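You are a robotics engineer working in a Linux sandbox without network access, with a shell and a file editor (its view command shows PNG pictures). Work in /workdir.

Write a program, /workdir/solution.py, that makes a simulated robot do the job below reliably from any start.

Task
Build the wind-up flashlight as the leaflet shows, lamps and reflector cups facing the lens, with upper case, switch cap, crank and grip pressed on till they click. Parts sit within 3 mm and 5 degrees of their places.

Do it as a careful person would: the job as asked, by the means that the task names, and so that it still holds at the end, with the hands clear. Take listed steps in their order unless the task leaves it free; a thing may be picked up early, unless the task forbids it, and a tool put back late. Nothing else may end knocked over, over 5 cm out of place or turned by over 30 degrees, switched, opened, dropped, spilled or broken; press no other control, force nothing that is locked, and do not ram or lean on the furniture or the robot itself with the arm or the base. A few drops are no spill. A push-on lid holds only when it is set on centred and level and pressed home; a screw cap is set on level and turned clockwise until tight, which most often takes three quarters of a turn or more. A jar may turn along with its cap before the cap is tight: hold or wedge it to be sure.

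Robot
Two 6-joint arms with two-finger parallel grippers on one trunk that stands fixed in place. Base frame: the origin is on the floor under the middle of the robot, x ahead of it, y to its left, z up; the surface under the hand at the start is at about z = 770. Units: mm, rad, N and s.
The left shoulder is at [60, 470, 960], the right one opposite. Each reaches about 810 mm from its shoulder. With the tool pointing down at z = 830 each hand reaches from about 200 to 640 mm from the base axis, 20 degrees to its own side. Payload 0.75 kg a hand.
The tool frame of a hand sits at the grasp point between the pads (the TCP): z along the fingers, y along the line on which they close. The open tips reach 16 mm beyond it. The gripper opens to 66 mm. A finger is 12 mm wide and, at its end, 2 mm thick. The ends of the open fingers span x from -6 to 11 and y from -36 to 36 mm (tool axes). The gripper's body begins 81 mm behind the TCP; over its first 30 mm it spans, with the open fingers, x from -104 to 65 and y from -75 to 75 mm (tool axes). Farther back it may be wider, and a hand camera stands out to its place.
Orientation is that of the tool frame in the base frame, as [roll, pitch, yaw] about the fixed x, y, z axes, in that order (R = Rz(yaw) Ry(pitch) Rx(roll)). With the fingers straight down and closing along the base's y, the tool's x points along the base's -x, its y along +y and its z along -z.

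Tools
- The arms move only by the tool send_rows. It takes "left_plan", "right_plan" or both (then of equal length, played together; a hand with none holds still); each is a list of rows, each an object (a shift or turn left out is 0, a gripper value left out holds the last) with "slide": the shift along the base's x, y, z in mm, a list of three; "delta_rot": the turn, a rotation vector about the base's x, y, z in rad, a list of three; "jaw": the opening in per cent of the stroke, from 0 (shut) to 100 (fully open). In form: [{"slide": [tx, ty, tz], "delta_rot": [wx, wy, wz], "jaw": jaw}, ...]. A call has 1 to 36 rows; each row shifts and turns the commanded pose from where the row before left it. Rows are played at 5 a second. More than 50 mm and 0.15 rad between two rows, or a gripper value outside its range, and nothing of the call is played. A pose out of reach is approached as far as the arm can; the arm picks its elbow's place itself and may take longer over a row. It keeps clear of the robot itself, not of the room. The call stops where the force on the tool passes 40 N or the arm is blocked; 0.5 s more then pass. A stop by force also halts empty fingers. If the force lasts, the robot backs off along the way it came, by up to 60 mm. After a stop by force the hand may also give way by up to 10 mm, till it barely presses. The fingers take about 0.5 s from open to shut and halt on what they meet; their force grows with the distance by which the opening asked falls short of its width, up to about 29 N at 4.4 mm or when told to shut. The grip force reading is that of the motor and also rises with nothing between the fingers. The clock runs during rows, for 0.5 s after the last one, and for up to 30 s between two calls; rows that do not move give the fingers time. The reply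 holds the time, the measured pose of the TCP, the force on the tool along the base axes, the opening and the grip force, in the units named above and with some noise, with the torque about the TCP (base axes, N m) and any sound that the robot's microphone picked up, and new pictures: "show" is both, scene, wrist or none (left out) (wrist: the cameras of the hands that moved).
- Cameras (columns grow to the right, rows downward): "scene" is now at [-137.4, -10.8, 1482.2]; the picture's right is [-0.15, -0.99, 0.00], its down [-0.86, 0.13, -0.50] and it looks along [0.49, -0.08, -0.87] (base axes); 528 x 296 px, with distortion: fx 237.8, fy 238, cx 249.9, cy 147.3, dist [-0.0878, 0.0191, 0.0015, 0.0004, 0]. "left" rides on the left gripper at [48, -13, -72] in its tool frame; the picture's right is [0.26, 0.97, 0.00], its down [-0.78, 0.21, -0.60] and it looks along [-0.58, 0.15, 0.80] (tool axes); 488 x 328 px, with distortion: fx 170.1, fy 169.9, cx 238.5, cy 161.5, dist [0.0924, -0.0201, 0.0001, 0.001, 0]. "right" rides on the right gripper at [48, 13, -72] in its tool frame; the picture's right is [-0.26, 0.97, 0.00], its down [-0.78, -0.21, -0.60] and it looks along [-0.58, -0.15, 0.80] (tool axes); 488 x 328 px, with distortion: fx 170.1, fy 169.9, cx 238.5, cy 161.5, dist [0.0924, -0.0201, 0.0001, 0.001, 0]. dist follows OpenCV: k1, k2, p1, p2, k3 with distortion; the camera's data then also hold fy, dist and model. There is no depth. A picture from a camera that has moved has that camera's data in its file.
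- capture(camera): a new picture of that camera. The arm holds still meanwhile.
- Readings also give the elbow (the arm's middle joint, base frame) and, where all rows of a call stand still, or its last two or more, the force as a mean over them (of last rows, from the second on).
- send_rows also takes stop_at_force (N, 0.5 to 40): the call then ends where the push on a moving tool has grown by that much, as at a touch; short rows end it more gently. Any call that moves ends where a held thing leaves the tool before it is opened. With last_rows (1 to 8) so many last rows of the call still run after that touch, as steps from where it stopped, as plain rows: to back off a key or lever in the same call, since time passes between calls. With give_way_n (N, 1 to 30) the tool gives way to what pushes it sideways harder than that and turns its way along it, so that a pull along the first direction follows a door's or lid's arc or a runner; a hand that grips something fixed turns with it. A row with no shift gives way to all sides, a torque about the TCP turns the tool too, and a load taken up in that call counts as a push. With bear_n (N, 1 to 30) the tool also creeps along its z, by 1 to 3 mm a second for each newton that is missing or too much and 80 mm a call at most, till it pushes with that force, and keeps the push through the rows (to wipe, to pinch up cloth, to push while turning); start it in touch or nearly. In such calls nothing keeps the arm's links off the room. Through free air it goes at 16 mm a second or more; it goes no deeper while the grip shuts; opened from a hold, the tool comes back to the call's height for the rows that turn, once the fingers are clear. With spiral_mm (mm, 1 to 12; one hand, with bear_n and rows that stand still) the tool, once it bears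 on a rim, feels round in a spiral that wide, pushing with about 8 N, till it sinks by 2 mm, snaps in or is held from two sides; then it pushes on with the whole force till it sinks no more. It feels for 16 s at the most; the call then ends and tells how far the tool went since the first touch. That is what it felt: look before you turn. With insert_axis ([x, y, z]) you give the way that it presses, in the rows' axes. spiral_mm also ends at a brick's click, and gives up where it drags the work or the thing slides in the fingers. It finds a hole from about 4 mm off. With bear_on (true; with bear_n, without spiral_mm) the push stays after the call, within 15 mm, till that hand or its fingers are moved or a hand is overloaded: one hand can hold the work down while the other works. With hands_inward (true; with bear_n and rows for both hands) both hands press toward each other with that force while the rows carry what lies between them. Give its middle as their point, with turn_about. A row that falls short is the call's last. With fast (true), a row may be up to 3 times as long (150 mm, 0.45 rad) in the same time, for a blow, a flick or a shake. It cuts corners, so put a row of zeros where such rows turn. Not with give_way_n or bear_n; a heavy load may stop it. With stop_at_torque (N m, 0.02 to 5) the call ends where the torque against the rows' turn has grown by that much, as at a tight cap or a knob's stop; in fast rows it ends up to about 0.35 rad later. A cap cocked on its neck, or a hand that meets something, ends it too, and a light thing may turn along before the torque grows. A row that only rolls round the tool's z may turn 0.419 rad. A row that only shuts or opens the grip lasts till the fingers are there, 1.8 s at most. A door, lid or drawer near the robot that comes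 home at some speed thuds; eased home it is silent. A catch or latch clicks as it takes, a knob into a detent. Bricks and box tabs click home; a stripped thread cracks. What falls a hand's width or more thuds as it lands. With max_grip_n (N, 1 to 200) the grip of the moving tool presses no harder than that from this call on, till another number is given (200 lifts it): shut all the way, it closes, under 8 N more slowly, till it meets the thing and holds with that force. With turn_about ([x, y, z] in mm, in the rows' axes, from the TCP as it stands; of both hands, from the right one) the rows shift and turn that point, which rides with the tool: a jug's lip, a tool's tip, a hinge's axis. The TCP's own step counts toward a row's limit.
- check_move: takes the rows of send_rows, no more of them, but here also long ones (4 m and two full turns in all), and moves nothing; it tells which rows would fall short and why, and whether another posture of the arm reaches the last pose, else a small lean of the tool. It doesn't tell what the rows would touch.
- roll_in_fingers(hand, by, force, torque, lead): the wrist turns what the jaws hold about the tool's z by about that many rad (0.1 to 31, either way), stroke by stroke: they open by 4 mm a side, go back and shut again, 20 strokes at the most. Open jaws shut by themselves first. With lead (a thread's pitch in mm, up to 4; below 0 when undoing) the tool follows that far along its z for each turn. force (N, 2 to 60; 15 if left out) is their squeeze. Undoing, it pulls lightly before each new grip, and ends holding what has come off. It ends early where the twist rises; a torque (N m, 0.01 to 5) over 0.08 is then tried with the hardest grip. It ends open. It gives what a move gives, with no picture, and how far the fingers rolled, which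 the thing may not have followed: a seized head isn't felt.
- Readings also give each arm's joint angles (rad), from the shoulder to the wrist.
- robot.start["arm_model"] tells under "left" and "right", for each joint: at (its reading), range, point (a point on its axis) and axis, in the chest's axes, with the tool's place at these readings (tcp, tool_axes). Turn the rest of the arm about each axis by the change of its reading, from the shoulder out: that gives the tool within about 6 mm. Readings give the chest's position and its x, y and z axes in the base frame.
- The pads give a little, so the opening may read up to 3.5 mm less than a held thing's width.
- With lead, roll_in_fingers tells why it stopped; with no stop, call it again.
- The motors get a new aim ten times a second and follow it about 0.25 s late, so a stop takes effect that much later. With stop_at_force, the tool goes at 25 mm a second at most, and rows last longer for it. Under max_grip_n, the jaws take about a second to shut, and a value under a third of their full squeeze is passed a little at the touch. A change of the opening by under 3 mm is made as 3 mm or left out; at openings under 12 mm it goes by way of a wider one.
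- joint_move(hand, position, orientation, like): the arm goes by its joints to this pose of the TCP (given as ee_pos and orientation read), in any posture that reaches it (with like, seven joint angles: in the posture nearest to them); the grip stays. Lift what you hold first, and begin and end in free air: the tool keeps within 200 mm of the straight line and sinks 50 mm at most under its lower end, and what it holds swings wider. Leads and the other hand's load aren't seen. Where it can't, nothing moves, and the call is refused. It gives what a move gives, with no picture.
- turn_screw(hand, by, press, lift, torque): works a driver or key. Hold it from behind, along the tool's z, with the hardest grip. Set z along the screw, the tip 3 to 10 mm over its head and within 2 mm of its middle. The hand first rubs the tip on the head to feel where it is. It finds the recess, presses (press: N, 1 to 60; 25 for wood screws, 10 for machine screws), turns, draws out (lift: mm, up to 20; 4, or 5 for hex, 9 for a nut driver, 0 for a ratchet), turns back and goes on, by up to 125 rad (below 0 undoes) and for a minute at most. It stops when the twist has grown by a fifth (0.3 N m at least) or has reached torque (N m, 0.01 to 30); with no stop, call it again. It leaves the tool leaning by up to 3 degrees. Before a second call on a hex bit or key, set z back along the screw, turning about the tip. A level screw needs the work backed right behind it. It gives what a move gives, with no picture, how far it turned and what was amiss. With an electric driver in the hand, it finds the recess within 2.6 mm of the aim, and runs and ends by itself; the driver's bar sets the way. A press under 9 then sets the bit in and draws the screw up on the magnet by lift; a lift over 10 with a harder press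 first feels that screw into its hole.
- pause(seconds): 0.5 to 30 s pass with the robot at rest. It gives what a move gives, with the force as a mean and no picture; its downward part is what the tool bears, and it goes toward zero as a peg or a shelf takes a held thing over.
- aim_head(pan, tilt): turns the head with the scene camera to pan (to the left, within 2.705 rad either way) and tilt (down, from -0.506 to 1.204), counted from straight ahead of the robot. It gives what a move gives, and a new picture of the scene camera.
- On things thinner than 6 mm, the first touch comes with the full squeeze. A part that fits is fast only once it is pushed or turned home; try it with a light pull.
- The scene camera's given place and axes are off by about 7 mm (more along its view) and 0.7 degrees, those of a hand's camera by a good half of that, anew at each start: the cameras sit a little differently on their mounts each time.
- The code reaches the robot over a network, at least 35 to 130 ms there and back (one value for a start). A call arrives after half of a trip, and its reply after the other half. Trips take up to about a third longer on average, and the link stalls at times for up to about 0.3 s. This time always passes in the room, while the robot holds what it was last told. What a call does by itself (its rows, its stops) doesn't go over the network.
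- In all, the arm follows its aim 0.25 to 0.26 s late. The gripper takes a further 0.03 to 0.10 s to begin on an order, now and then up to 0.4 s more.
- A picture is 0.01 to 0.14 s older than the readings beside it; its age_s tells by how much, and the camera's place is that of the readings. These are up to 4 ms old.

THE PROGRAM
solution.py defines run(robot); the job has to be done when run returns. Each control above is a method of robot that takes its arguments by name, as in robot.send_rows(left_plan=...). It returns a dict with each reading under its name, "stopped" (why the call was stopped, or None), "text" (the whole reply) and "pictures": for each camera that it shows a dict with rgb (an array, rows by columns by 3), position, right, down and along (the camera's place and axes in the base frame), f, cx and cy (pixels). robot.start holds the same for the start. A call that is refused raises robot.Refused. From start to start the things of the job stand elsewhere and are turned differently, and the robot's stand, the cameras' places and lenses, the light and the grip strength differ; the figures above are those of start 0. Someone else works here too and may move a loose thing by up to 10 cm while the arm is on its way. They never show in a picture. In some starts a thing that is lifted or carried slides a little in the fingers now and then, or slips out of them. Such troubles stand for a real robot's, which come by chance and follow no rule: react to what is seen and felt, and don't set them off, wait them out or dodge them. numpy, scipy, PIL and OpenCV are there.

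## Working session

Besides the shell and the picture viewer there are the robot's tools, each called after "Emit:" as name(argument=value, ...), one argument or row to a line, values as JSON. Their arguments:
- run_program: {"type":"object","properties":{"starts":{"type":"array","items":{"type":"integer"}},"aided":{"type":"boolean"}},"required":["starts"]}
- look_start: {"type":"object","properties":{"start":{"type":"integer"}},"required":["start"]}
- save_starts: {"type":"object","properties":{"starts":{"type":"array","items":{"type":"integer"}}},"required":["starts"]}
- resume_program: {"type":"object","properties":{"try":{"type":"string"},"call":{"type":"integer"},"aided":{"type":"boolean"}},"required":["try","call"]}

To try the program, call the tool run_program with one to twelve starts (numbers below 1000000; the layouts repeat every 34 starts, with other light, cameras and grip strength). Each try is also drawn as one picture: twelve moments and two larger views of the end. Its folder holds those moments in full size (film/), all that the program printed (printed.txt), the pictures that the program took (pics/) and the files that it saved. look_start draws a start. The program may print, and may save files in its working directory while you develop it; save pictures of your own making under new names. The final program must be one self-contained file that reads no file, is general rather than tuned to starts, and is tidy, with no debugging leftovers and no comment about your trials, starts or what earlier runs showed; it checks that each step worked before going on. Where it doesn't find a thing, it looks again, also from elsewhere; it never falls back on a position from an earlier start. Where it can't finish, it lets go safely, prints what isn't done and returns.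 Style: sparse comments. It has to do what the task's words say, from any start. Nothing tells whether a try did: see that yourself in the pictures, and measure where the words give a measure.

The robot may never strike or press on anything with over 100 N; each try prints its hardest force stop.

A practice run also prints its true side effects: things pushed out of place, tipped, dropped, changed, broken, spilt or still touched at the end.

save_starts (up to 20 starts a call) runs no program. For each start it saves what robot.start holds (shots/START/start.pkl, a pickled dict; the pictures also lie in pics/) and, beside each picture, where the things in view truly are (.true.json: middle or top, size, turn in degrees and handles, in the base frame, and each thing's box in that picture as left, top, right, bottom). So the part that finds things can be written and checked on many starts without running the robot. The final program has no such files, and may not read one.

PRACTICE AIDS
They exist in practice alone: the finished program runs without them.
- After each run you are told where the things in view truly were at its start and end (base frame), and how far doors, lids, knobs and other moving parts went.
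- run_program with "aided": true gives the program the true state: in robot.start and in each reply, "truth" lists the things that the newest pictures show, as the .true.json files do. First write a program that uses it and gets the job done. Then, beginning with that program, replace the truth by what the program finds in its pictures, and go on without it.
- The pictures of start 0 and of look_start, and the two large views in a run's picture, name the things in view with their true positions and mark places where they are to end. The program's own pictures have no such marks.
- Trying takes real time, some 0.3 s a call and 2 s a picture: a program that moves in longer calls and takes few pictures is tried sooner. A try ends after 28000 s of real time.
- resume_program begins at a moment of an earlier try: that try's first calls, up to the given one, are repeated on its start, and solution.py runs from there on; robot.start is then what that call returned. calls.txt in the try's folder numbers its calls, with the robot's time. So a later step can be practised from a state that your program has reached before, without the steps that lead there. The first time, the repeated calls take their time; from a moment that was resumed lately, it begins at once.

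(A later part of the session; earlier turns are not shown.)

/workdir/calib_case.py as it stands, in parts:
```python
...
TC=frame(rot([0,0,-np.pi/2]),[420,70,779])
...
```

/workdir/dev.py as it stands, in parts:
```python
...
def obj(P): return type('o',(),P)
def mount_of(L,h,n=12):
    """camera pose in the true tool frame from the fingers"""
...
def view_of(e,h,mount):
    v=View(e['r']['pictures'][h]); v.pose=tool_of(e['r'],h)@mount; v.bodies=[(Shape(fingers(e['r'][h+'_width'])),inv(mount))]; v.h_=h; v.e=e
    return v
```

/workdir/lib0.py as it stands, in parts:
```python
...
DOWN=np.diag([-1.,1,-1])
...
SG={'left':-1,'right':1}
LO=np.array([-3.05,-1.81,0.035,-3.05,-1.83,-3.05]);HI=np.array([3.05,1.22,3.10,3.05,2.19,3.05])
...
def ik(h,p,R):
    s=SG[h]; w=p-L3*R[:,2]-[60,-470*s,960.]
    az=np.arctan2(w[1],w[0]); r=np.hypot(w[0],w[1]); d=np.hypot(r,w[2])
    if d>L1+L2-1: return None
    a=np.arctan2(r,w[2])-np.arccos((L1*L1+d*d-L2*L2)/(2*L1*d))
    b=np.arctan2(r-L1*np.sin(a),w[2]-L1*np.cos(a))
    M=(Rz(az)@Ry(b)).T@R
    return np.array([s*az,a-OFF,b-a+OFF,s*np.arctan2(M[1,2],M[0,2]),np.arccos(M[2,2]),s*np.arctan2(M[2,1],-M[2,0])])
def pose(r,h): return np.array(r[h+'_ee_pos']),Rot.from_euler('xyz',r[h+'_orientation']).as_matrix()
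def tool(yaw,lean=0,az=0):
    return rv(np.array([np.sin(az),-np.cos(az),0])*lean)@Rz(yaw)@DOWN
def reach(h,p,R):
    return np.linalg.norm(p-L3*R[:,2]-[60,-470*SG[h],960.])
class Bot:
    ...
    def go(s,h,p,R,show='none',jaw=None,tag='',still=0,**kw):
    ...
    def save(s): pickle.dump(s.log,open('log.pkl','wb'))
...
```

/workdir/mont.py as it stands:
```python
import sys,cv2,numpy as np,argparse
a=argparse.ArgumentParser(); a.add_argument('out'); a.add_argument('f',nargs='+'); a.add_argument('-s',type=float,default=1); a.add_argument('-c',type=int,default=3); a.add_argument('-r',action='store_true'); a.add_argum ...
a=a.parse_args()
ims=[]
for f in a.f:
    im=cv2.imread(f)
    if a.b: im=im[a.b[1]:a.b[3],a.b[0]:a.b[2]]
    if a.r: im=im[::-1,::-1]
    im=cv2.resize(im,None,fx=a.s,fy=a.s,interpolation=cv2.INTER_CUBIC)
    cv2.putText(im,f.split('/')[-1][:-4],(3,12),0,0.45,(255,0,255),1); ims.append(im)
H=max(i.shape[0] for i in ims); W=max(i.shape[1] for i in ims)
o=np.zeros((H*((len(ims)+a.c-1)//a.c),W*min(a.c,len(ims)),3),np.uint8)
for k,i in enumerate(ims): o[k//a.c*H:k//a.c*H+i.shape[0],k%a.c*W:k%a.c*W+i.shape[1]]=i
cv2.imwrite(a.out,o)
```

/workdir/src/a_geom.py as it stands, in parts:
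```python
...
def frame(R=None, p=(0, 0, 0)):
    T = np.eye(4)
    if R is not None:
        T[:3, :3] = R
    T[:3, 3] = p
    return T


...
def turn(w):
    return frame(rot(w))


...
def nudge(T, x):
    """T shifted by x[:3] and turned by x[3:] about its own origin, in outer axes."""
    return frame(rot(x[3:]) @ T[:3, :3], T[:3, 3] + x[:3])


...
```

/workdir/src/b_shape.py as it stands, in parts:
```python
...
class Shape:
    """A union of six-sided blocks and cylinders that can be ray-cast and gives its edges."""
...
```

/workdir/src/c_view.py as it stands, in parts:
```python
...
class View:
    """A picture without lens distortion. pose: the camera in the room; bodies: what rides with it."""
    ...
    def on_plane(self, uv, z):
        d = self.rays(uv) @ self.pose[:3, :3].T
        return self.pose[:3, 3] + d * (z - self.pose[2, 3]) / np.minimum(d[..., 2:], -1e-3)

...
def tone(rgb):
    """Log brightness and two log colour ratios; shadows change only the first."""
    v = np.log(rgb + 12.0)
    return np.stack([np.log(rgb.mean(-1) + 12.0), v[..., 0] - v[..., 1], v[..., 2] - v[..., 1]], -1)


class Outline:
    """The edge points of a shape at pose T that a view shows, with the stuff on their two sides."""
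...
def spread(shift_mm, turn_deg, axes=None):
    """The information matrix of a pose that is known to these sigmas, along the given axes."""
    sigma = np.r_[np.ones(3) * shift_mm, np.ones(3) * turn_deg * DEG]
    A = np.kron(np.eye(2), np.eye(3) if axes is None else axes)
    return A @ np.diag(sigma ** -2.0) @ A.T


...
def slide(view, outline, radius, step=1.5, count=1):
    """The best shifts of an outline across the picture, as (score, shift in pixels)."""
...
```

View /workdir/v/a.png

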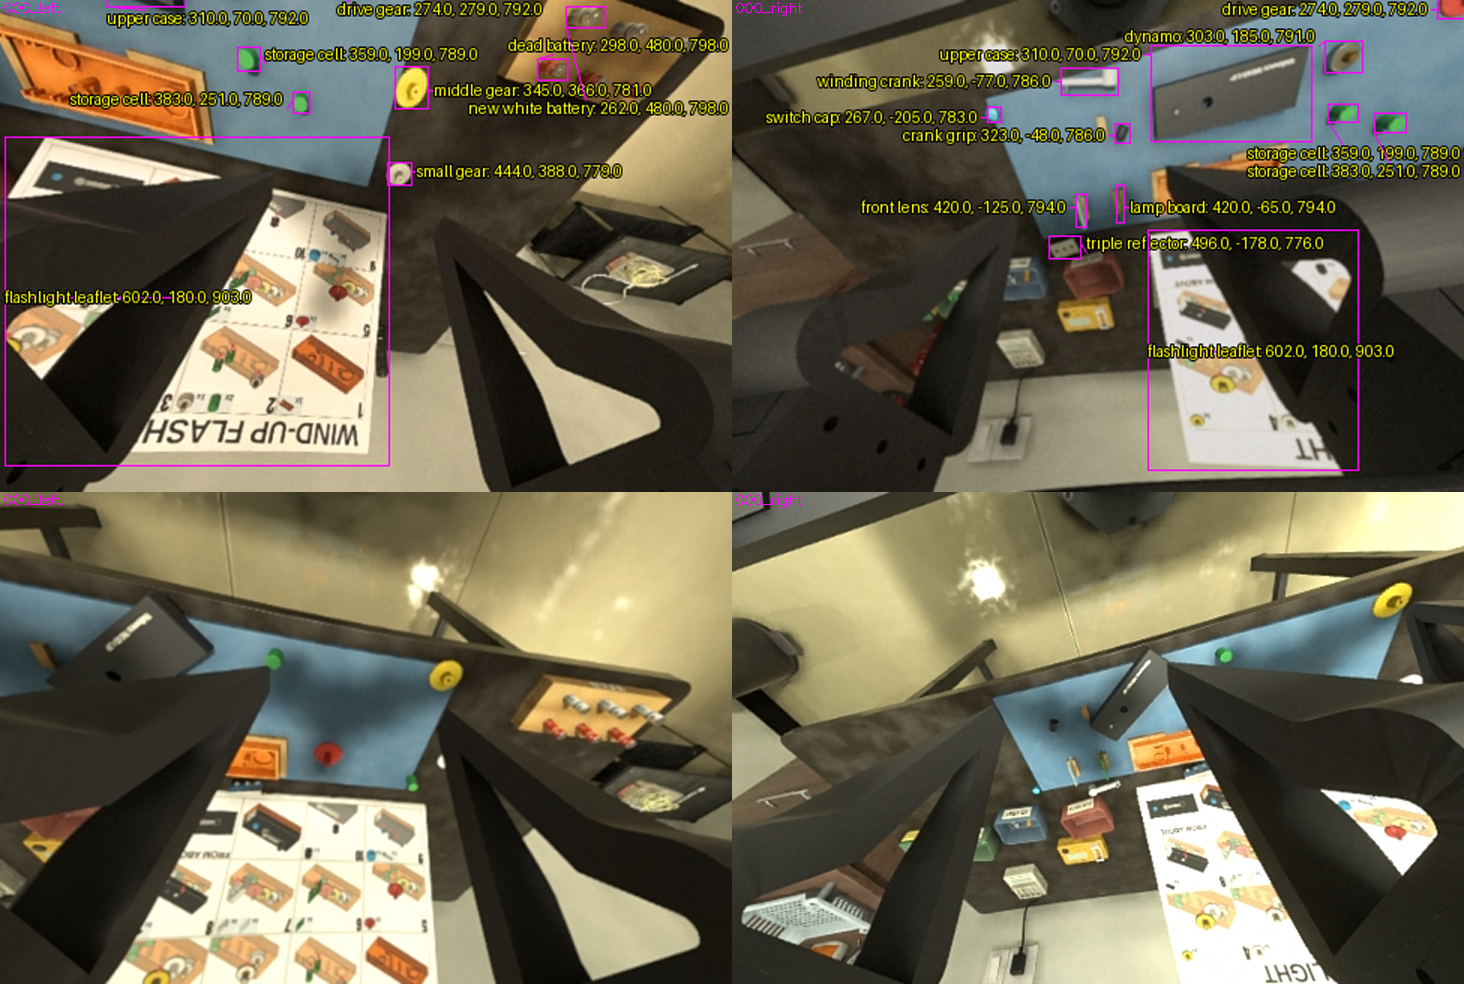

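```bash
cd /workdir
cat > solution.py <<'E'
import sys; sys.path.insert(0,'/workdir')
from lib0 import *
def run(robot):
    b=Bot(robot); t0=time.time()
    park={h:np.array([250,-330*SG[h],1000.]) for h in SG}
    for h in SG: b.go(h,park[h],DOWN)
    r=robot.aim_head(pan=0,tilt=1.0); b.log.append(dict(tag='scene',h='scene',r=r))
    c=np.array([t for t in r['truth'] if t['name']=='lower case'][0]['centre']); c[2]=790
    rng=np.random.default_rng(int(c[0]+c[1]))
    def look(h,target,R,dist):
        d=R@np.array([-np.sin(12*D),0,np.cos(12*D)])
        return target-d*dist-R@np.array([48,13*SG[h],-72])
    def ok(h,p,R):
        q=ik(h,p,R); return q is not None and reach(h,p,R)<592 and (q>LO+.05).all() and (q<HI-.05).all() and q[4]>.3
    for h in SG:
        s=-SG[h]
        for dy,dxs in ((90,(-150,-60,30)),(260,(30,-60,-150))):
            for dx in dxs:
                t=c+[dx,dy*s,-11]; az=np.arctan2(t[1]+470*SG[h],t[0]-60)
                for lean in range(0,50,3):
                    R=tool(15*D*s*-1,lean*D,az); p=look(h,t,R,210)
                    if ok(h,p,R): b.go(h,p,R,'wrist',tag='survey',still=1); break
        az=np.arctan2(c[1]+470*SG[h],c[0]-60); P=[]
        while len(P)<16:
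            R=tool(az+rng.uniform(-170,170)*D,rng.uniform(0,50)*D,az+rng.uniform(-70,70)*D)
            p=look(h,c+rng.normal(size=3)*[10,20,0],R,rng.uniform(140,220))
            if ok(h,p,R) and p[2]>840 and (p+R@[-104,0,-110])[2]>850 and (p+R@[65,0,-81])[2]>850 and (p+R@[-104,0,-110])[0]<c[0]+140: P.append((p,R))
        P.sort(key=lambda a:ik(h,*a)[5])
        for p,R in P:
            p0,R0=b.cmd[h]
            if p0[2]<900 or p[2]<900:
                up=np.array([-20*np.cos(az),-20*np.sin(az),35])
                if ok(h,p0+up,R0): b.go(h,p0+up,R0)
                if ok(h,p+up,R): b.go(h,p+up,R)
            b.go(h,p,R,'wrist',tag='case',still=1)
        p0,R0=b.cmd[h]; b.go(h,p0+[-50*np.cos(az),-50*np.sin(az),60],R0)
        b.go(h,park[h],DOWN)
    print(time.time()-t0)
    b.save()
E
```

```text
(no output)
```

Emit:
run_program(
  starts=[10,29,24,9],
  aided=true,
)

```text
start 10: the program crashed; ended at 5 s after 3 calls; force stops 0; side effects: none; picture: runs/008_start10/film.png
truly, at the start (base frame, mm): dynamo middle [583.0, 163.0, 782.0], turned 20.0 degrees; storage cell middle [335.0, 19.0, 777.0], turned -89.0 degrees; storage cell middle [522.0, 136.0, 789.0], turned 101.0 degrees; small gear middle [534.0, 302.0, 779.0], turned 85.0 degrees; middle gear middle [385.0, 216.0, 786.0], turned -78.0 degrees; drive gear middle [495.0, 89.0, 792.0], turned 90.0 degrees; lamp board middle [520.0, -165.0, 794.0], turned -90.0 degrees; triple reflector middle [456.0, -181.0, 794.0], turned 114.0 degrees; front lens middle [520.0, -225.0, 794.0], turned -90.0 degrees; upper case middle [410.0, -30.0, 792.0], turned -90.0 degrees; switch cap middle [579.0, -244.0, 774.0], turned -102.0 degrees; winding crank middle [451.0, -305.0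, 786.0], turned -172.0 degrees; crank grip middle [373.0, -331.0, 777.0], turned -115.0 degrees; assembly board middle [460.0, -30.0, 779.0], turned -90.0 degrees; lower case middle [520.0, -30.0, 796.0], turned -90.0 degrees; new white battery middle [362.0, 380.0, 798.0], turned 147.0 degrees
truly, at the end (base frame, mm): dynamo middle [583.0, 163.0, 782.0], turned 20.0 degrees; storage cell middle [335.0, 19.0, 777.0], turned -89.0 degrees; storage cell middle [522.0, 136.0, 789.0], turned 101.0 degrees; small gear middle [534.0, 302.0, 779.0], turned 85.0 degrees; middle gear middle [385.0, 216.0, 786.0], turned -78.0 degrees; drive gear middle [495.0, 89.0, 792.0], turned 90.0 degrees; lamp board middle [520.0, -165.0, 794.0], turned -90.0 degrees; triple reflector middle [456.0, -181.0, 794.0], turned 114.0 degrees; front lens middle [520.0, -225.0, 794.0], turned -90.0 degrees; upper case middle [410.0, -30.0, 792.0], turned -90.0 degrees; switch cap middle [579.0, -244.0, 774.0], turned -102.0 degrees; winding crank middle [451.0, -305.0, 786.0], turned -172.0 degrees; crank grip middle [373.0, -331.0, 777.0], turned -115.0 degrees; new white battery middle [362.0, 380.0, 798.0], turned 147.0 degrees; new white battery middle [362.0, 425.0, 798.0], turned 147.0 degrees; dead battery middle [398.0, 380.0, 798.0], turned 147.0 degrees
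Traceback (most recent call last):
  File "solution.py", line 8, in run
    c=np.array([t for t in r['truth'] if t['name']=='lower case'][0]['centre']); c[2]=790
               ~~~~~~~~~~~~~~~~~~~~~~~~~~~~~~~~~~~~~~~~~~~~~~~~~~^^^
IndexError: list index out of range

start 29: the program crashed; ended at 4 s after 3 calls; force stops 0; side effects: none; picture: runs/008_start29/film.png
truly, at the start (base frame, mm): dynamo middle [603.0, 191.0, 791.0], turned 179.0 degrees; storage cell middle [421.0, 243.0, 789.0], turned -86.0 degrees; storage cell middle [564.0, 237.0, 789.0], turned -7.0 degrees; small gear middle [571.0, 365.0, 779.0], turned -108.0 degrees; middle gear middle [454.0, 353.0, 785.0], turned 39.0 degrees; drive gear middle [490.0, 278.0, 792.0], turned 58.0 degrees; lamp board middle [570.0, -65.0, 794.0], turned -90.0 degrees; triple reflector middle [420.0, -67.0, 794.0], turned -3.0 degrees; front lens middle [570.0, -125.0, 794.0], turned -90.0 degrees; upper case middle [439.0, 118.0, 792.0], turned 78.0 degrees; switch cap middle [450.0, -16.0, 783.0], turned -143.0 degrees; winding crank middle [502.0, -125.0, 786.0], turned -125.0 degrees; crank grip middle [538.0, -195.0, 786.0], turned -7.0 degrees; assembly board middle [510.0, 70.0, 779.0], turned -90.0 degrees; new white battery middle [412.0, 480.0, 798.0], turned 147.0 degrees; dead battery middle [448.0, 480.0, 798.0], turned 147.0 degrees
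truly, at the end (base frame, mm): dynamo middle [603.0, 191.0, 791.0], turned 179.0 degrees; storage cell middle [421.0, 243.0, 789.0], turned -86.0 degrees; storage cell middle [564.0, 237.0, 789.0], turned -7.0 degrees; small gear middle [571.0, 365.0, 779.0], turned -108.0 degrees; middle gear middle [454.0, 353.0, 785.0], turned 39.0 degrees; drive gear middle [490.0, 278.0, 792.0], turned 58.0 degrees; triple reflector middle [420.0, -67.0, 794.0], turned -3.0 degrees; upper case middle [439.0, 118.0, 792.0], turned 78.0 degrees; switch cap middle [450.0, -16.0, 783.0], turned -143.0 degrees; winding crank middle [502.0, -125.0, 786.0], turned -125.0 degrees; crank grip middle [538.0, -195.0, 786.0], turned -7.0 degrees; new white battery middle [412.0, 480.0, 798.0], turned 147.0 degrees; dead battery middle [448.0, 480.0, 798.0], turned 147.0 degrees; new white battery middle [412.0, 525.0, 798.0], turned 147.0 degrees; dead battery middle [448.0, 525.0, 798.0], turned 147.0 degrees; battery stand middle [430.0, 525.0, 781.0], turned -90.0 degrees
Traceback (most recent call last):
  File "solution.py", line 8, in run
    c=np.array([t for t in r['truth'] if t['name']=='lower case'][0]['centre']); c[2]=790
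               ~~~~~~~~~~~~~~~~~~~~~~~~~~~~~~~~~~~~~~~~~~~~~~~~~~^^^
IndexError: list index out of range

start 24: the program crashed; ended at 5 s after 3 calls; force stops 0; side effects: none; picture: runs/008_start24/film.png
truly, at the start (base frame, mm): dynamo middle [351.0, 245.0, 791.0], turned -98.0 degrees; storage cell middle [300.0, 314.0, 780.0], turned 79.0 degrees; storage cell middle [434.0, 296.0, 789.0], turned -91.0 degrees; small gear middle [411.0, 353.0, 779.0], turned -74.0 degrees; middle gear middle [374.0, 140.0, 786.0], turned -68.0 degrees; drive gear middle [288.0, 221.0, 792.0], turned 167.0 degrees; lamp board middle [420.0, -115.0, 794.0], turned -90.0 degrees; triple reflector middle [366.0, 18.0, 794.0], turned -19.0 degrees; front lens middle [420.0, -175.0, 794.0], turned -90.0 degrees; upper case middle [310.0, 20.0, 792.0], turned -90.0 degrees; switch cap middle [329.0, -160.0, 783.0], turned -118.0 degrees; winding crank middle [400.0, -280.0, 778.0], turned -8.0 degrees; crank grip middle [407.0, -219.0, 786.0], turned -160.0 degrees; assembly board middle [360.0, 20.0, 779.0], turned -90.0 degrees; lower case middle [420.0, 20.0, 796.0], turned -90.0 degrees; flat battery box middle [558.0, -185.0, 791.0], turned -81.0 degrees
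truly, at the end (base frame, mm): dynamo middle [351.0, 245.0, 791.0], turned -98.0 degrees; storage cell middle [300.0, 314.0, 780.0], turned 79.0 degrees; storage cell middle [434.0, 296.0, 789.0], turned -91.0 degrees; small gear middle [411.0, 353.0, 779.0], turned -74.0 degrees; middle gear middle [374.0, 140.0, 786.0], turned -68.0 degrees; drive gear middle [288.0, 221.0, 792.0], turned 167.0 degrees; lamp board middle [420.0, -115.0, 794.0], turned -90.0 degrees; triple reflector middle [366.0, 18.0, 794.0], turned -19.0 degrees; front lens middle [420.0, -175.0, 794.0], turned -90.0 degrees; upper case middle [310.0, 20.0, 792.0], turned -90.0 degrees; switch cap middle [329.0, -160.0, 783.0], turned -118.0 degrees; winding crank middle [400.0, -280.0, 778.0], turned -8.0 degrees; crank grip middle [407.0, -219.0, 786.0], turned -160.0 degrees; new white battery middle [262.0, 430.0, 798.0], turned 147.0 degrees; dead battery middle [298.0, 430.0, 798.0], turned 147.0 degrees; new white battery middle [262.0, 475.0, 798.0], turned 147.0 degrees
Traceback (most recent call last):
  File "solution.py", line 8, in run
    c=np.array([t for t in r['truth'] if t['name']=='lower case'][0]['centre']); c[2]=790
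               ~~~~~~~~~~~~~~~~~~~~~~~~~~~~~~~~~~~~~~~~~~~~~~~~~~^^^
IndexError: list index out of range

start 9: the program crashed; ended at 5 s after 3 calls; force stops 0; side effects: none; picture: runs/008_start9/film.png
truly, at the start (base frame, mm): dynamo middle [394.0, 331.0, 791.0], turned -176.0 degrees; storage cell middle [418.0, 224.0, 789.0], turned 126.0 degrees; storage cell middle [421.0, 436.0, 780.0], turned -12.0 degrees; small gear middle [443.0, 290.0, 788.0], turned -165.0 degrees; middle gear middle [529.0, 356.0, 783.0], turned -71.0 degrees; drive gear middle [527.0, 276.0, 790.0], turned 101.0 degrees; lamp board middle [470.0, -15.0, 794.0], turned -90.0 degrees; triple reflector middle [414.0, -121.0, 794.0], turned 106.0 degrees; front lens middle [470.0, -75.0, 794.0], turned -90.0 degrees; upper case middle [360.0, 120.0, 792.0], turned -90.0 degrees; switch cap middle [419.0, -181.0, 774.0], turned 63.0 degrees; winding crank middle [333.0, -169.0, 782.0], turned -160.0 degrees; crank grip middle [531.0, 94.0, 777.0], turned -174.0 degrees; dead battery middle [348.0, 530.0, 798.0], turned 147.0 degrees; new white battery middle [312.0, 530.0, 798.0], turned 147.0 degrees; dead battery middle [348.0, 575.0, 798.0], turned 147.0 degrees
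truly, at the end (base frame, mm): dynamo middle [394.0, 331.0, 791.0], turned -176.0 degrees; storage cell middle [418.0, 224.0, 789.0], turned 126.0 degrees; storage cell middle [421.0, 436.0, 780.0], turned -12.0 degrees; small gear middle [443.0, 290.0, 788.0], turned -165.0 degrees; middle gear middle [529.0, 356.0, 783.0], turned -71.0 degrees; drive gear middle [527.0, 276.0, 790.0], turned 101.0 degrees; lamp board middle [470.0, -15.0, 794.0], turned -90.0 degrees; triple reflector middle [414.0, -121.0, 794.0], turned 106.0 degrees; upper case middle [360.0, 120.0, 792.0], turned -90.0 degrees; winding crank middle [333.0, -169.0, 782.0], turned -160.0 degrees; crank grip middle [531.0, 94.0, 777.0], turned -174.0 degrees; new white battery middle [312.0, 530.0, 798.0], turned 147.0 degrees; dead battery middle [348.0, 530.0, 798.0], turned 147.0 degrees; new white battery middle [312.0, 575.0, 798.0], turned 147.0 degrees; dead battery middle [348.0, 575.0, 798.0], turned 147.0 degrees; battery stand middle [330.0, 575.0, 781.0], turned -90.0 degrees
Traceback (most recent call last):
  File "solution.py", line 8, in run
    c=np.array([t for t in r['truth'] if t['name']=='lower case'][0]['centre']); c[2]=790
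               ~~~~~~~~~~~~~~~~~~~~~~~~~~~~~~~~~~~~~~~~~~~~~~~~~~^^^
IndexError: list index out of range
```

```bash
cd /workdir; ls runs
```

```text
002_start1
004_start0
005_start0
006_start0
007_start0
008_start10
008_start24
008_start29
008_start9
```

```bash
cd /workdir; ls runs/008_start29/pics; python3 mont.py v/a.png runs/008_start*/pics/*scene.png -s 1.5 -c 2; cat runs/008_start29/calls.txt
```

```text
000_left.json
000_left.png
000_right.json
000_right.png
000_scene.json
000_scene.png
003_scene.json
003_scene.png
1 1.2 s send_rows
2 3.0 s send_rows
3 4.2 s aim_head
```

View /workdir/v/a.png

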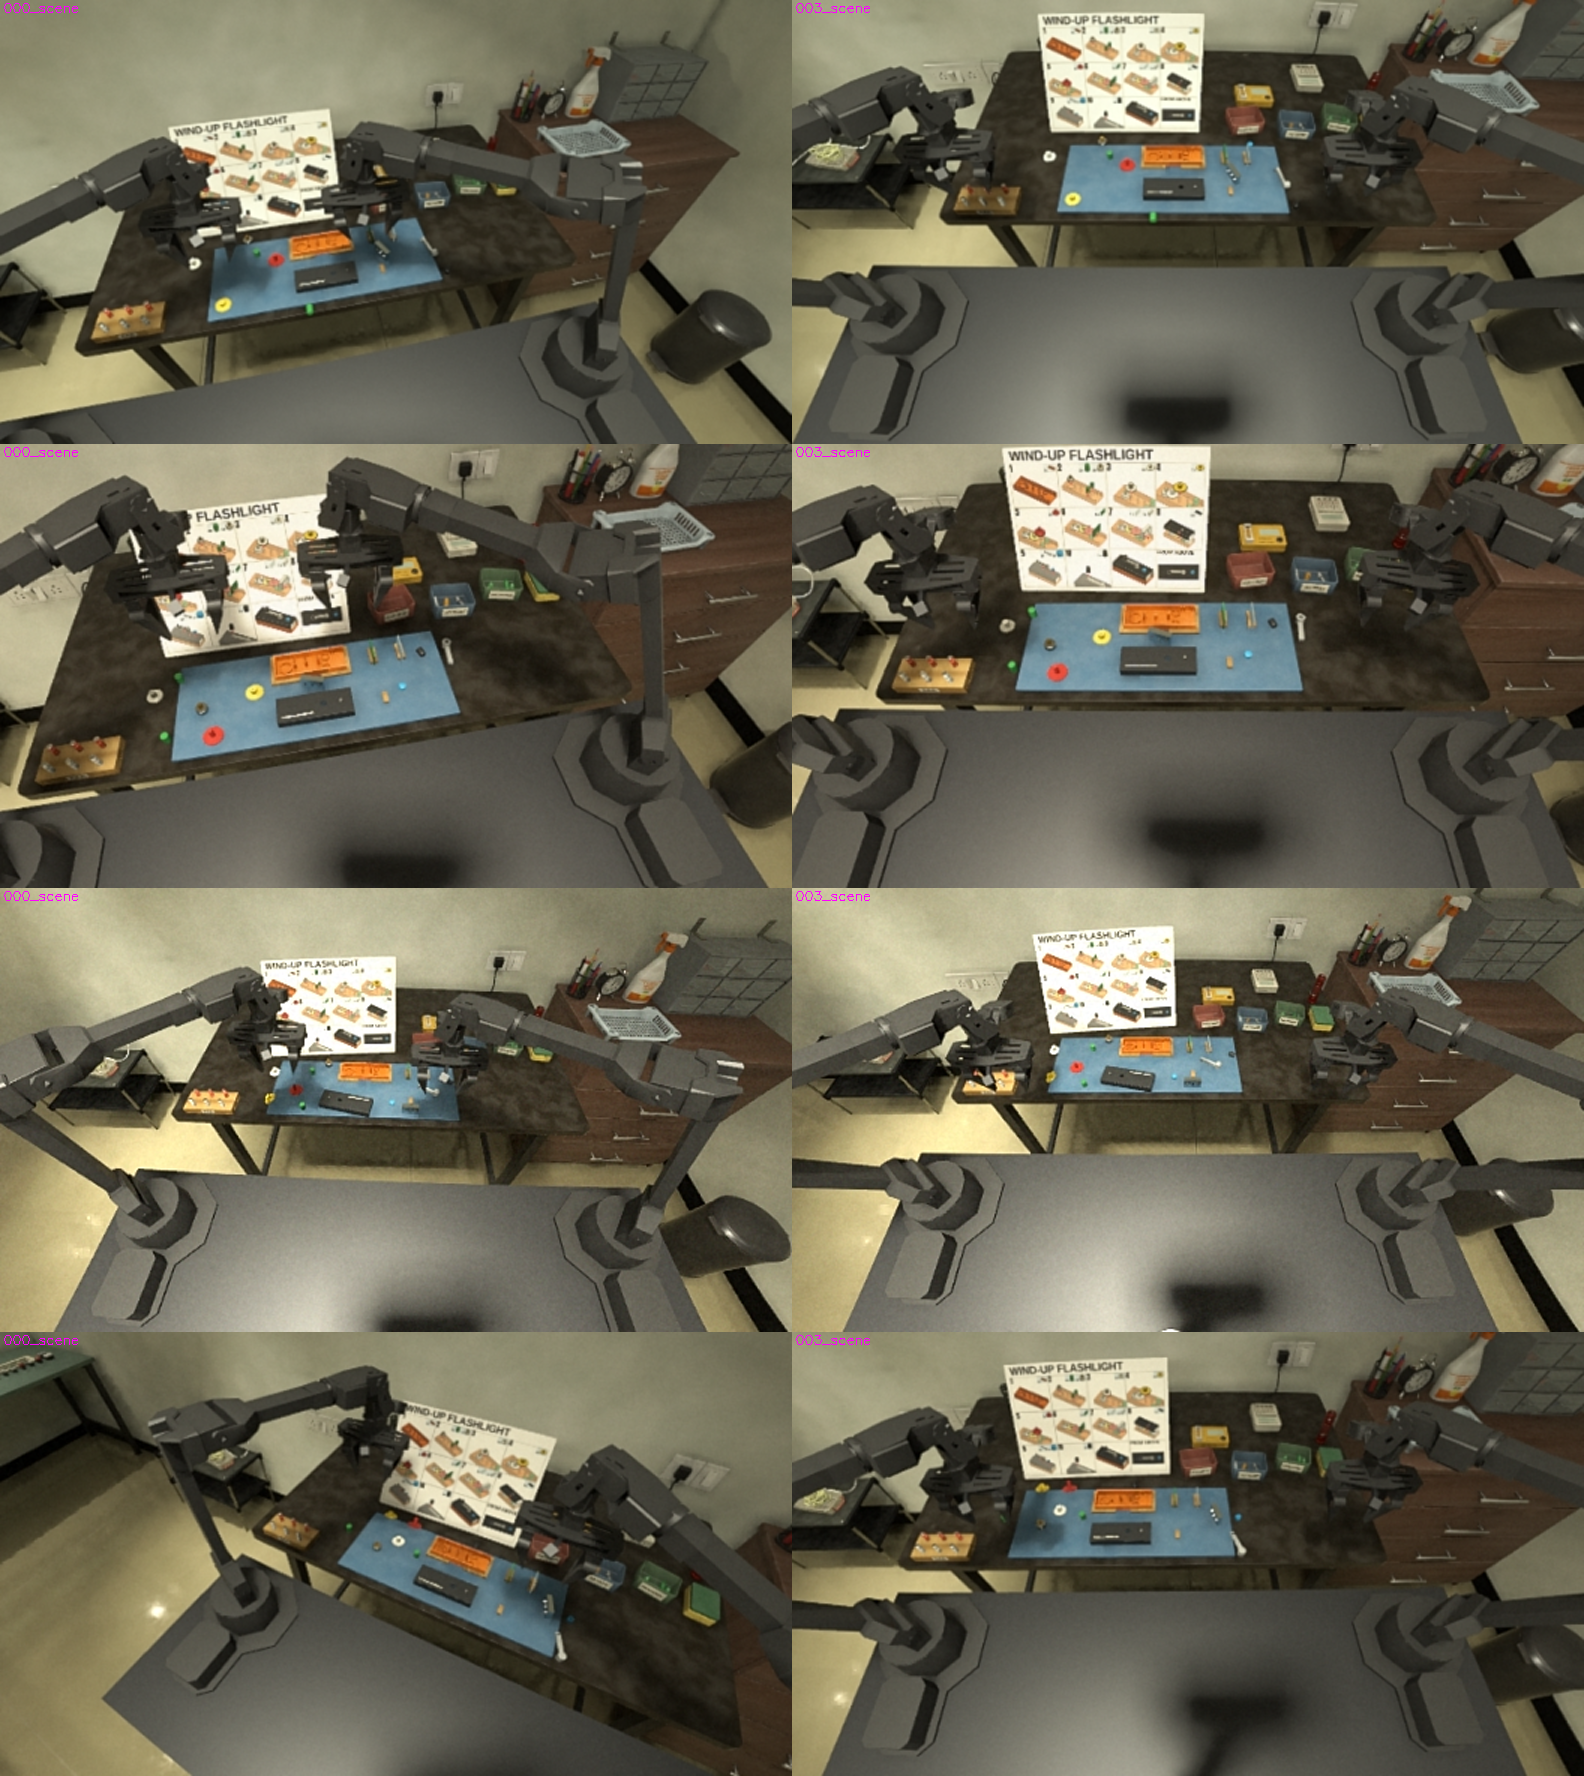

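```bash
cd /workdir; cat > findcase.py <<'E'
from dev import *
def find_case(pic):
    v=View(pic); t=tone(v.rgb)
    blue=cv2.morphologyEx(((t[...,2]-t[...,1])>0.2).astype(np.uint8),cv2.MORPH_OPEN,np.ones((3,3)))
    n,lab,st,_=cv2.connectedComponentsWithStats(blue); k=1+st[1:,4].argmax()
    hull=np.zeros_like(blue); cv2.fillConvexPoly(hull,cv2.convexHull(np.argwhere(lab==k)[:,::-1]),1)
    o=((t[...,1]>0.3)&(t[...,2]<-0.4)&(hull>0)).astype(np.uint8)
    n,lab,st,ce=cv2.connectedComponentsWithStats(o); k=1+st[1:,4].argmax()
    return v.on_plane(ce[k],789)
E
python3 - <<'E'
from findcase import *
import json
for s in (10,29,24,9):
    f=f'runs/008_start{s}/pics/003_scene'; j=json.load(open(f+'.json')); j=j.get('camera',j); 
    if s==10: print(j)
    j['rgb']=cv2.imread(f+'.png')[...,::-1]; print(s,find_case(j))
E
sed -i "s/^    c=np.array(\[t for t.*/    c=find_case(r['pictures']['scene']); print(c)/; s/^from lib0 import \*/from findcase import find_case\nfrom lib0 import */" solution.py
```

```text
{'position': [-133.0, -0.1, 1485.8], 'right': [-0.0017, -1.0, 0.0], 'down': [-0.842, 0.0014, -0.5394], 'along': [0.5394, -0.0009, -0.842], 'f': 240.5, 'cx': 249.9, 'cy': 147.3, 'fy': 240.6, 'dist': [-0.0878, 0.0191, 0.0015, 0.0004, 0], 'model': 'radial', 'age_s': 0.051}
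10 [518.78 -16.92 789.  ]
29 [548.35  64.5  789.  ]
24 [437.59  17.33 789.  ]
9 [483.6  115.61 789.  ]
```

Emit:
run_program(
  starts=[10,29,24,9],
)

```text
start 10: the program ran to its end; ended at 155 s after 113 calls; force stops 0; side effects: none; picture: runs/009_start10/film.png
truly, at the start (base frame, mm): dynamo middle [583.0, 163.0, 782.0], turned 20.0 degrees; storage cell middle [335.0, 19.0, 777.0], turned -89.0 degrees; storage cell middle [522.0, 136.0, 789.0], turned 101.0 degrees; small gear middle [534.0, 302.0, 779.0], turned 85.0 degrees; middle gear middle [385.0, 216.0, 786.0], turned -78.0 degrees; drive gear middle [495.0, 89.0, 792.0], turned 90.0 degrees; lamp board middle [520.0, -165.0, 794.0], turned -90.0 degrees; triple reflector middle [456.0, -181.0, 794.0], turned 114.0 degrees; front lens middle [520.0, -225.0, 794.0], turned -90.0 degrees; upper case middle [410.0, -30.0, 792.0], turned -90.0 degrees; switch cap middle [579.0, -244.0, 774.0], turned -102.0 degrees; winding crank middle [451.0, -305.0, 786.0], turned -172.0 degrees; crank grip middle [373.0, -331.0, 777.0], turned -115.0 degrees; assembly board middle [460.0, -30.0, 779.0], turned -90.0 degrees; lower case middle [520.0, -30.0, 796.0], turned -90.0 degrees; new white battery middle [362.0, 380.0, 798.0], turned 147.0 degrees
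truly, at the end (base frame, mm): dynamo middle [583.0, 163.0, 782.0], turned 20.0 degrees; storage cell middle [335.0, 19.0, 777.0], turned -89.0 degrees; storage cell middle [522.0, 136.0, 789.0], turned 101.0 degrees; small gear middle [534.0, 302.0, 779.0], turned 85.0 degrees; middle gear middle [385.0, 216.0, 786.0], turned -78.0 degrees; drive gear middle [495.0, 89.0, 792.0], turned 90.0 degrees; triple reflector middle [456.0, -181.0, 794.0], turned 114.0 degrees; front lens middle [520.0, -225.0, 794.0], turned -90.0 degrees; upper case middle [410.0, -30.0, 792.0], turned -90.0 degrees; switch cap middle [579.0, -244.0, 774.0], turned -102.0 degrees; winding crank middle [451.0, -305.0, 786.0], turned -172.0 degrees; crank grip middle [373.0, -331.0, 777.0], turned -115.0 degrees; battery stand middle [380.0, 425.0, 781.0], turned -90.0 degrees; assembly board middle [460.0, -30.0, 779.0], turned -90.0 degrees; test battery box middle [642.0, -380.0, 791.0], turned -95.0 degrees
[519.63 -14.75 789.  ]
109.71577429771423

start 29: the program ran to its end; ended at 168 s after 113 calls; force stops 0; side effects: none; picture: runs/009_start29/film.png
truly, at the start (base frame, mm): dynamo middle [603.0, 191.0, 791.0], turned 179.0 degrees; storage cell middle [421.0, 243.0, 789.0], turned -86.0 degrees; storage cell middle [564.0, 237.0, 789.0], turned -7.0 degrees; small gear middle [571.0, 365.0, 779.0], turned -108.0 degrees; middle gear middle [454.0, 353.0, 785.0], turned 39.0 degrees; drive gear middle [490.0, 278.0, 792.0], turned 58.0 degrees; lamp board middle [570.0, -65.0, 794.0], turned -90.0 degrees; triple reflector middle [420.0, -67.0, 794.0], turned -3.0 degrees; front lens middle [570.0, -125.0, 794.0], turned -90.0 degrees; upper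 case middle [439.0, 118.0, 792.0], turned 78.0 degrees; switch cap middle [450.0, -16.0, 783.0], turned -143.0 degrees; winding crank middle [502.0, -125.0, 786.0], turned -125.0 degrees; crank grip middle [538.0, -195.0, 786.0], turned -7.0 degrees; assembly board middle [510.0, 70.0, 779.0], turned -90.0 degrees; new white battery middle [412.0, 480.0, 798.0], turned 147.0 degrees; dead battery middle [448.0, 480.0, 798.0], turned 147.0 degrees
truly, at the end (base frame, mm): storage cell middle [421.0, 243.0, 789.0], turned -86.0 degrees; storage cell middle [564.0, 237.0, 789.0], turned -7.0 degrees; small gear middle [571.0, 365.0, 779.0], turned -108.0 degrees; middle gear middle [454.0, 353.0, 785.0], turned 39.0 degrees; drive gear middle [490.0, 278.0, 792.0], turned 58.0 degrees; triple reflector middle [420.0, -67.0, 794.0], turned -3.0 degrees; upper case middle [439.0, 118.0, 792.0], turned 78.0 degrees; switch cap middle [450.0, -16.0, 783.0], turned -143.0 degrees; winding crank middle [502.0, -125.0, 786.0], turned -125.0 degrees; crank grip middle [539.0, -195.0, 786.0], turned -27.0 degrees; battery stand middle [430.0, 525.0, 781.0], turned -90.0 degrees; assembly board middle [510.0, 70.0, 779.0], turned -90.0 degrees
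truly, parts that move: test key slides from 0 (shut) to 2 (open) mm: -0 at the start, -0 to -0 on the way, -0 at the end
[548.35  64.5  789.  ]
117.18988561630249

start 24: the program ran to its end; ended at 154 s after 111 calls; force stops 0; side effects: none; picture: runs/009_start24/film.png
truly, at the start (base frame, mm): dynamo middle [351.0, 245.0, 791.0], turned -98.0 degrees; storage cell middle [300.0, 314.0, 780.0], turned 79.0 degrees; storage cell middle [434.0, 296.0, 789.0], turned -91.0 degrees; small gear middle [411.0, 353.0, 779.0], turned -74.0 degrees; middle gear middle [374.0, 140.0, 786.0], turned -68.0 degrees; drive gear middle [288.0, 221.0, 792.0], turned 167.0 degrees; lamp board middle [420.0, -115.0, 794.0], turned -90.0 degrees; triple reflector middle [366.0, 18.0, 794.0], turned -19.0 degrees; front lens middle [420.0, -175.0, 794.0], turned -90.0 degrees; upper case middle [310.0, 20.0, 792.0], turned -90.0 degrees; switch cap middle [329.0, -160.0, 783.0], turned -118.0 degrees; winding crank middle [400.0, -280.0, 778.0], turned -8.0 degrees; crank grip middle [407.0, -219.0, 786.0], turned -160.0 degrees; assembly board middle [360.0, 20.0, 779.0], turned -90.0 degrees; lower case middle [420.0, 20.0, 796.0], turned -90.0 degrees; flat battery box middle [558.0, -185.0, 791.0], turned -81.0 degrees
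truly, at the end (base frame, mm): dynamo middle [351.0, 245.0, 791.0], turned -98.0 degrees; storage cell middle [300.0, 314.0, 780.0], turned 79.0 degrees; storage cell middle [434.0, 296.0, 789.0], turned -91.0 degrees; small gear middle [411.0, 353.0, 779.0], turned -74.0 degrees; middle gear middle [374.0, 140.0, 786.0], turned -68.0 degrees; drive gear middle [288.0, 221.0, 792.0], turned 167.0 degrees; lamp board middle [420.0, -115.0, 794.0], turned -90.0 degrees; triple reflector middle [366.0, 18.0, 794.0], turned -19.0 degrees; front lens middle [420.0, -175.0, 794.0], turned -90.0 degrees; upper case middle [310.0, 20.0, 792.0], turned -90.0 degrees; switch cap middle [329.0, -160.0, 783.0], turned -118.0 degrees; winding crank middle [400.0, -280.0, 778.0], turned -8.0 degrees; crank grip middle [407.0, -219.0, 786.0], turned -160.0 degrees; new white battery middle [262.0, 430.0, 798.0], turned 147.0 degrees; dead battery middle [298.0, 430.0, 798.0], turned 147.0 degrees; new white battery middle [262.0, 475.0, 798.0], turned 147.0 degrees
[437.59  17.33 789.  ]
114.60665535926819

start 9: the program ran to its end; ended at 168 s after 111 calls; force stops 0; side effects: none; picture: runs/009_start9/film.png
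truly, at the start (base frame, mm): dynamo middle [394.0, 331.0, 791.0], turned -176.0 degrees; storage cell middle [418.0, 224.0, 789.0], turned 126.0 degrees; storage cell middle [421.0, 436.0, 780.0], turned -12.0 degrees; small gear middle [443.0, 290.0, 788.0], turned -165.0 degrees; middle gear middle [529.0, 356.0, 783.0], turned -71.0 degrees; drive gear middle [527.0, 276.0, 790.0], turned 101.0 degrees; lamp board middle [470.0, -15.0, 794.0], turned -90.0 degrees; triple reflector middle [414.0, -121.0, 794.0], turned 106.0 degrees; front lens middle [470.0, -75.0, 794.0], turned -90.0 degrees; upper case middle [360.0, 120.0, 792.0], turned -90.0 degrees; switch cap middle [419.0, -181.0, 774.0], turned 63.0 degrees; winding crank middle [333.0, -169.0, 782.0], turned -160.0 degrees; crank grip middle [531.0, 94.0, 777.0], turned -174.0 degrees; dead battery middle [348.0, 530.0, 798.0], turned 147.0 degrees; new white battery middle [312.0, 530.0, 798.0], turned 147.0 degrees; dead battery middle [348.0, 575.0, 798.0], turned 147.0 degrees
truly, at the end (base frame, mm): dynamo middle [394.0, 331.0, 791.0], turned -176.0 degrees; storage cell middle [418.0, 224.0, 789.0], turned 126.0 degrees; storage cell middle [421.0, 436.0, 780.0], turned -12.0 degrees; small gear middle [443.0, 290.0, 788.0], turned -165.0 degrees; middle gear middle [529.0, 356.0, 783.0], turned -71.0 degrees; drive gear middle [527.0, 276.0, 790.0], turned 101.0 degrees; triple reflector middle [414.0, -121.0, 794.0], turned 106.0 degrees; upper case middle [360.0, 120.0, 792.0], turned -90.0 degrees; winding crank middle [333.0, -169.0, 782.0], turned -160.0 degrees; crank grip middle [531.0, 94.0, 777.0], turned -174.0 degrees; new white battery middle [312.0, 530.0, 798.0], turned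 147.0 degrees; dead battery middle [348.0, 530.0, 798.0], turned 147.0 degrees; new white battery middle [312.0, 575.0, 798.0], turned 147.0 degrees; dead battery middle [348.0, 575.0, 798.0], turned 147.0 degrees; battery stand middle [330.0, 575.0, 781.0], turned -90.0 degrees; assembly board middle [410.0, 120.0, 779.0], turned -90.0 degrees
[483.67 115.52 789.  ]
118.66882801055908
```

```bash
cd /workdir; ls runs; ls -la --time-style=full-iso runs/009*/log.pkl
```

```text
002_start1
004_start0
005_start0
006_start0
007_start0
008_start10
008_start24
008_start29
008_start9
009_start10
009_start24
009_start29
009_start9
-rw-r--r-- 1 agent agent 21846598 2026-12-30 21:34:38.960745965 +0000 runs/009_start10/log.pkl
-rw-r--r-- 1 agent agent 21842037 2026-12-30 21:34:43.740746113 +0000 runs/009_start24/log.pkl
-rw-r--r-- 1 agent agent 21846060 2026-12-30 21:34:46.188746189 +0000 runs/009_start29/log.pkl
-rw-r--r-- 1 agent agent 21842273 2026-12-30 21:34:47.768746237 +0000 runs/009_start9/log.pkl
```

```bash
cd /workdir
cat > boot.py <<'E'
from dev import *
import calib_case, json, lib0
LAY=json.load(open('layouts.json'))
def case_of(s):
    b=LAY[str(s%34)]
    if 'lamp board' in b: c=b['lamp board'][0]['centre']; return frame(rot([0,0,-np.pi/2]),[c[0],c[1]+135,779])
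    c=b['front lens'][0]['centre']; return frame(rot([0,0,-np.pi/2]),[c[0],c[1]+195,779])
PC=pickle.load(open('case_cal.pkl','rb'))[0]
PC.update(mx=280,my0=-170,my1=50,mox=0,hx=135,hg=2,hw=7,hl=19,hh=9,lx=195)
def make(p):
    o=calib_case.make(p)+[box((p.mox-p.mx,p.mox+p.mx),(p.my0,p.my1),(-9,0),MAT)]
    for x in(p.hx,p.lx):
        o+=[box((x+s*p.hg,x+s*p.hw),(-p.hl,p.hl),(0,p.hh),WOOD) for s in(-1,1)]
    return o
if __name__=='__main__':
    s=int(sys.argv[1]); L=pickle.load(open(f'runs/009_start{s}/log.pkl','rb')); TC=case_of(s)
    M={h:mount_of(L,h) for h in('left','right')}
    sh=Shape(make(obj(PC)),2.5); rng=np.random.default_rng(0); out=[]
    for h in M:
        x0=np.zeros(6)
        for i,e in enumerate(L):
            if e['tag'] in('case','survey') and e['h']==h:
                v=view_of(e,h,M[h]); t0=time.time(); F=[]
                for k in range(14):
                    T=nudge(TC,x0+rng.normal(size=6)*[0,0,3,.025,.025,.03]*(k>0)*(1 if k<7 or not x0.any() else .4))
                    o=Outline(v,sh,T)
                    sc,d=slide(v,o,22)[0]
                    Cc=v.pose@turn(np.array([d[1],-d[0],0])/v.f*.85)   # turn the camera
                    T2=v.pose@inv(Cc)@T
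                    F.append(Fit([v],sh,T2,spread(15,5),reaches=(6,4,3,2,1.5,1.5),prior=TC))
                best=max(F,key=lambda f:f.score); x0=gap(best.T,TC)
                print(i,e['tag'],round(best.score,2),sum(f.score>best.score-.02 for f in F),x0*[1,1,1,57,57,57],round(time.time()-t0,1))
                out.append((i,best.T,best.score))
    pickle.dump((out,M),open(f'runs/009_start{s}/fits.pkl','wb'))
E
export OMP_NUM_THREADS=1 OPENBLAS_NUM_THREADS=1; (python3 boot.py 10 > /tmp/b10; python3 boot.py 9 >/tmp/b9) & (python3 boot.py 29 >/tmp/b29; python3 boot.py 24 > /tmp/b24); wait; cat /tmp/b29
```

```text
{'left': array([[  0.26,  -0.77,  -0.58,  47.24],
       [  0.97,   0.21,   0.15, -12.95],
       [  0.  ,  -0.6 ,   0.8 , -72.2 ],
       [  0.  ,   0.  ,   0.  ,   1.  ]]), 'right': array([[ -0.27,  -0.77,  -0.58,  46.87],
       [  0.96,  -0.21,  -0.17,  16.39],
       [  0.01,  -0.6 ,   0.8 , -78.59],
       [  0.  ,   0.  ,   0.  ,   1.  ]])}
3 survey 0.66 13 [ 4.4   8.79 -9.8   0.68  2.36  2.04] 0.8
4 survey 0.71 13 [  4.96   4.44 -12.26   1.75   2.42   1.99] 0.6
5 survey 0.74 2 [ 1.1   1.34 -1.34 -0.22  2.74  1.4 ] 0.8
6 survey 0.87 14 [ 6.59 -1.93  3.4  -1.21  1.53  1.7 ] 0.3
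7 survey 0.79 14 [ 2.34  0.93  2.   -0.44 -0.29  1.82] 0.3
8 survey 0.82 14 [ 7.99  5.75 20.2  -3.82 -8.91  1.56] 0.6
9 case 0.7 1 [-5.12 -2.45  3.4  -1.34  1.8   0.89] 0.9
12 case 0.72 7 [ 1.95 13.11 -8.55 -0.9   2.16  2.55] 1.0
15 case 0.76 2 [-5.71  2.83 -4.91 -0.88  1.72  1.45] 0.8
18 case 0.76 8 [ 1.31 -0.5  -0.21 -0.75  1.74  1.69] 0.8
21 case 0.72 14 [ 2.6  -0.38  3.25 -0.35  2.14  0.83] 0.8
24 case 0.74 13 [ 0.12  7.88 -4.69  0.21  2.45  2.44] 0.7
27 case 0.78 14 [ 3.6  10.24 -3.36 -0.01  1.63  3.02] 0.6
30 case 0.73 14 [ 1.14  5.15 -4.4  -0.98  3.17  1.07] 0.7
33 case 0.74 14 [ 0.94  1.61 -1.97 -1.79  2.54  0.83] 0.6
36 case 0.72 13 [ 7.12 13.81 -3.76  0.16  2.16  3.36] 0.7
39 case 0.75 12 [-0.23  5.9  -2.54 -0.48  2.78  1.56] 0.7
42 case 0.69 13 [-1.05  4.85 -2.86 -0.67  2.76  1.08] 0.7
45 case 0.74 3 [ 1.87 13.04 -7.95 -0.55  2.26  2.32] 0.8
48 case 0.77 13 [ 0.59 17.11 -7.66 -0.26  2.14  2.69] 0.7
51 case 0.71 12 [-4.26  9.76 -6.38 -0.74  2.38  1.98] 0.7
54 case 0.73 12 [-1.74  8.53 -7.14 -0.82  2.39  1.76] 0.6
57 survey 0.63 10 [-3.64 10.29 12.58 -0.87 -1.34  3.55] 1.0
58 survey 0.64 13 [-5.21  4.17  6.65 -1.93 -1.58  2.91] 0.7
59 survey 0.7 14 [-8.95 -1.95  3.56 -2.09 -1.15  3.05] 0.9
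60 survey 0.66 4 [-18.94  -1.78   4.59   0.3    0.03   4.22] 0.5
61 survey 0.78 13 [-13.     4.26   1.77  -1.59   1.02   3.39] 0.5
62 survey 0.77 10 [-12.89  11.32  -3.24  -0.45 -10.8    4.2 ] 0.7
65 case 0.31 6 [  2.49  -1.05   4.72  -3.46 -13.2    2.13] 0.8
68 case 0.42 5 [-6.83 -1.76 -0.23 -5.2  -5.76  1.01] 0.9
71 case 0.72 4 [-4.92 -1.85  8.45 -1.79 -0.7   3.33] 0.8
74 case 0.65 12 [-9.76  0.8   3.71 -0.88 -2.63  3.27] 0.8
77 case 0.7 13 [-6.84 -0.23  8.13 -1.69 -2.07  3.39] 0.8
80 case 0.73 13 [-8.07 -0.15  5.4  -1.61 -2.58  2.86] 0.7
83 case 0.63 14 [-6.12 -2.21  3.93 -1.18 -2.67  2.43] 0.7
86 case 0.68 14 [-8.19  1.61  7.79 -2.26 -2.33  2.82] 0.8
89 case 0.73 14 [-4.67  0.4   9.6  -2.9  -2.28  2.39] 0.7
92 case 0.68 2 [-3.83 -0.77  7.64 -2.5  -1.5   2.91] 0.7
95 case 0.72 13 [-3.    0.93  9.31 -2.99 -2.08  2.53] 0.7
98 case 0.69 14 [-6.1   5.15 12.3  -3.19 -1.44  1.85] 0.7
101 case 0.61 5 [-3.62  1.32  8.69 -2.77 -1.95  3.26] 0.6
104 case 0.6 11 [-2.34 -0.54  6.96 -2.84 -1.43  3.51] 0.5
107 case 0.64 11 [-3.75  2.82 11.33 -3.43 -2.07  1.5 ] 0.9
110 case 0.59 1 [-3.64 -4.48  3.87 -2.32 -1.74  4.3 ] 0.7
```

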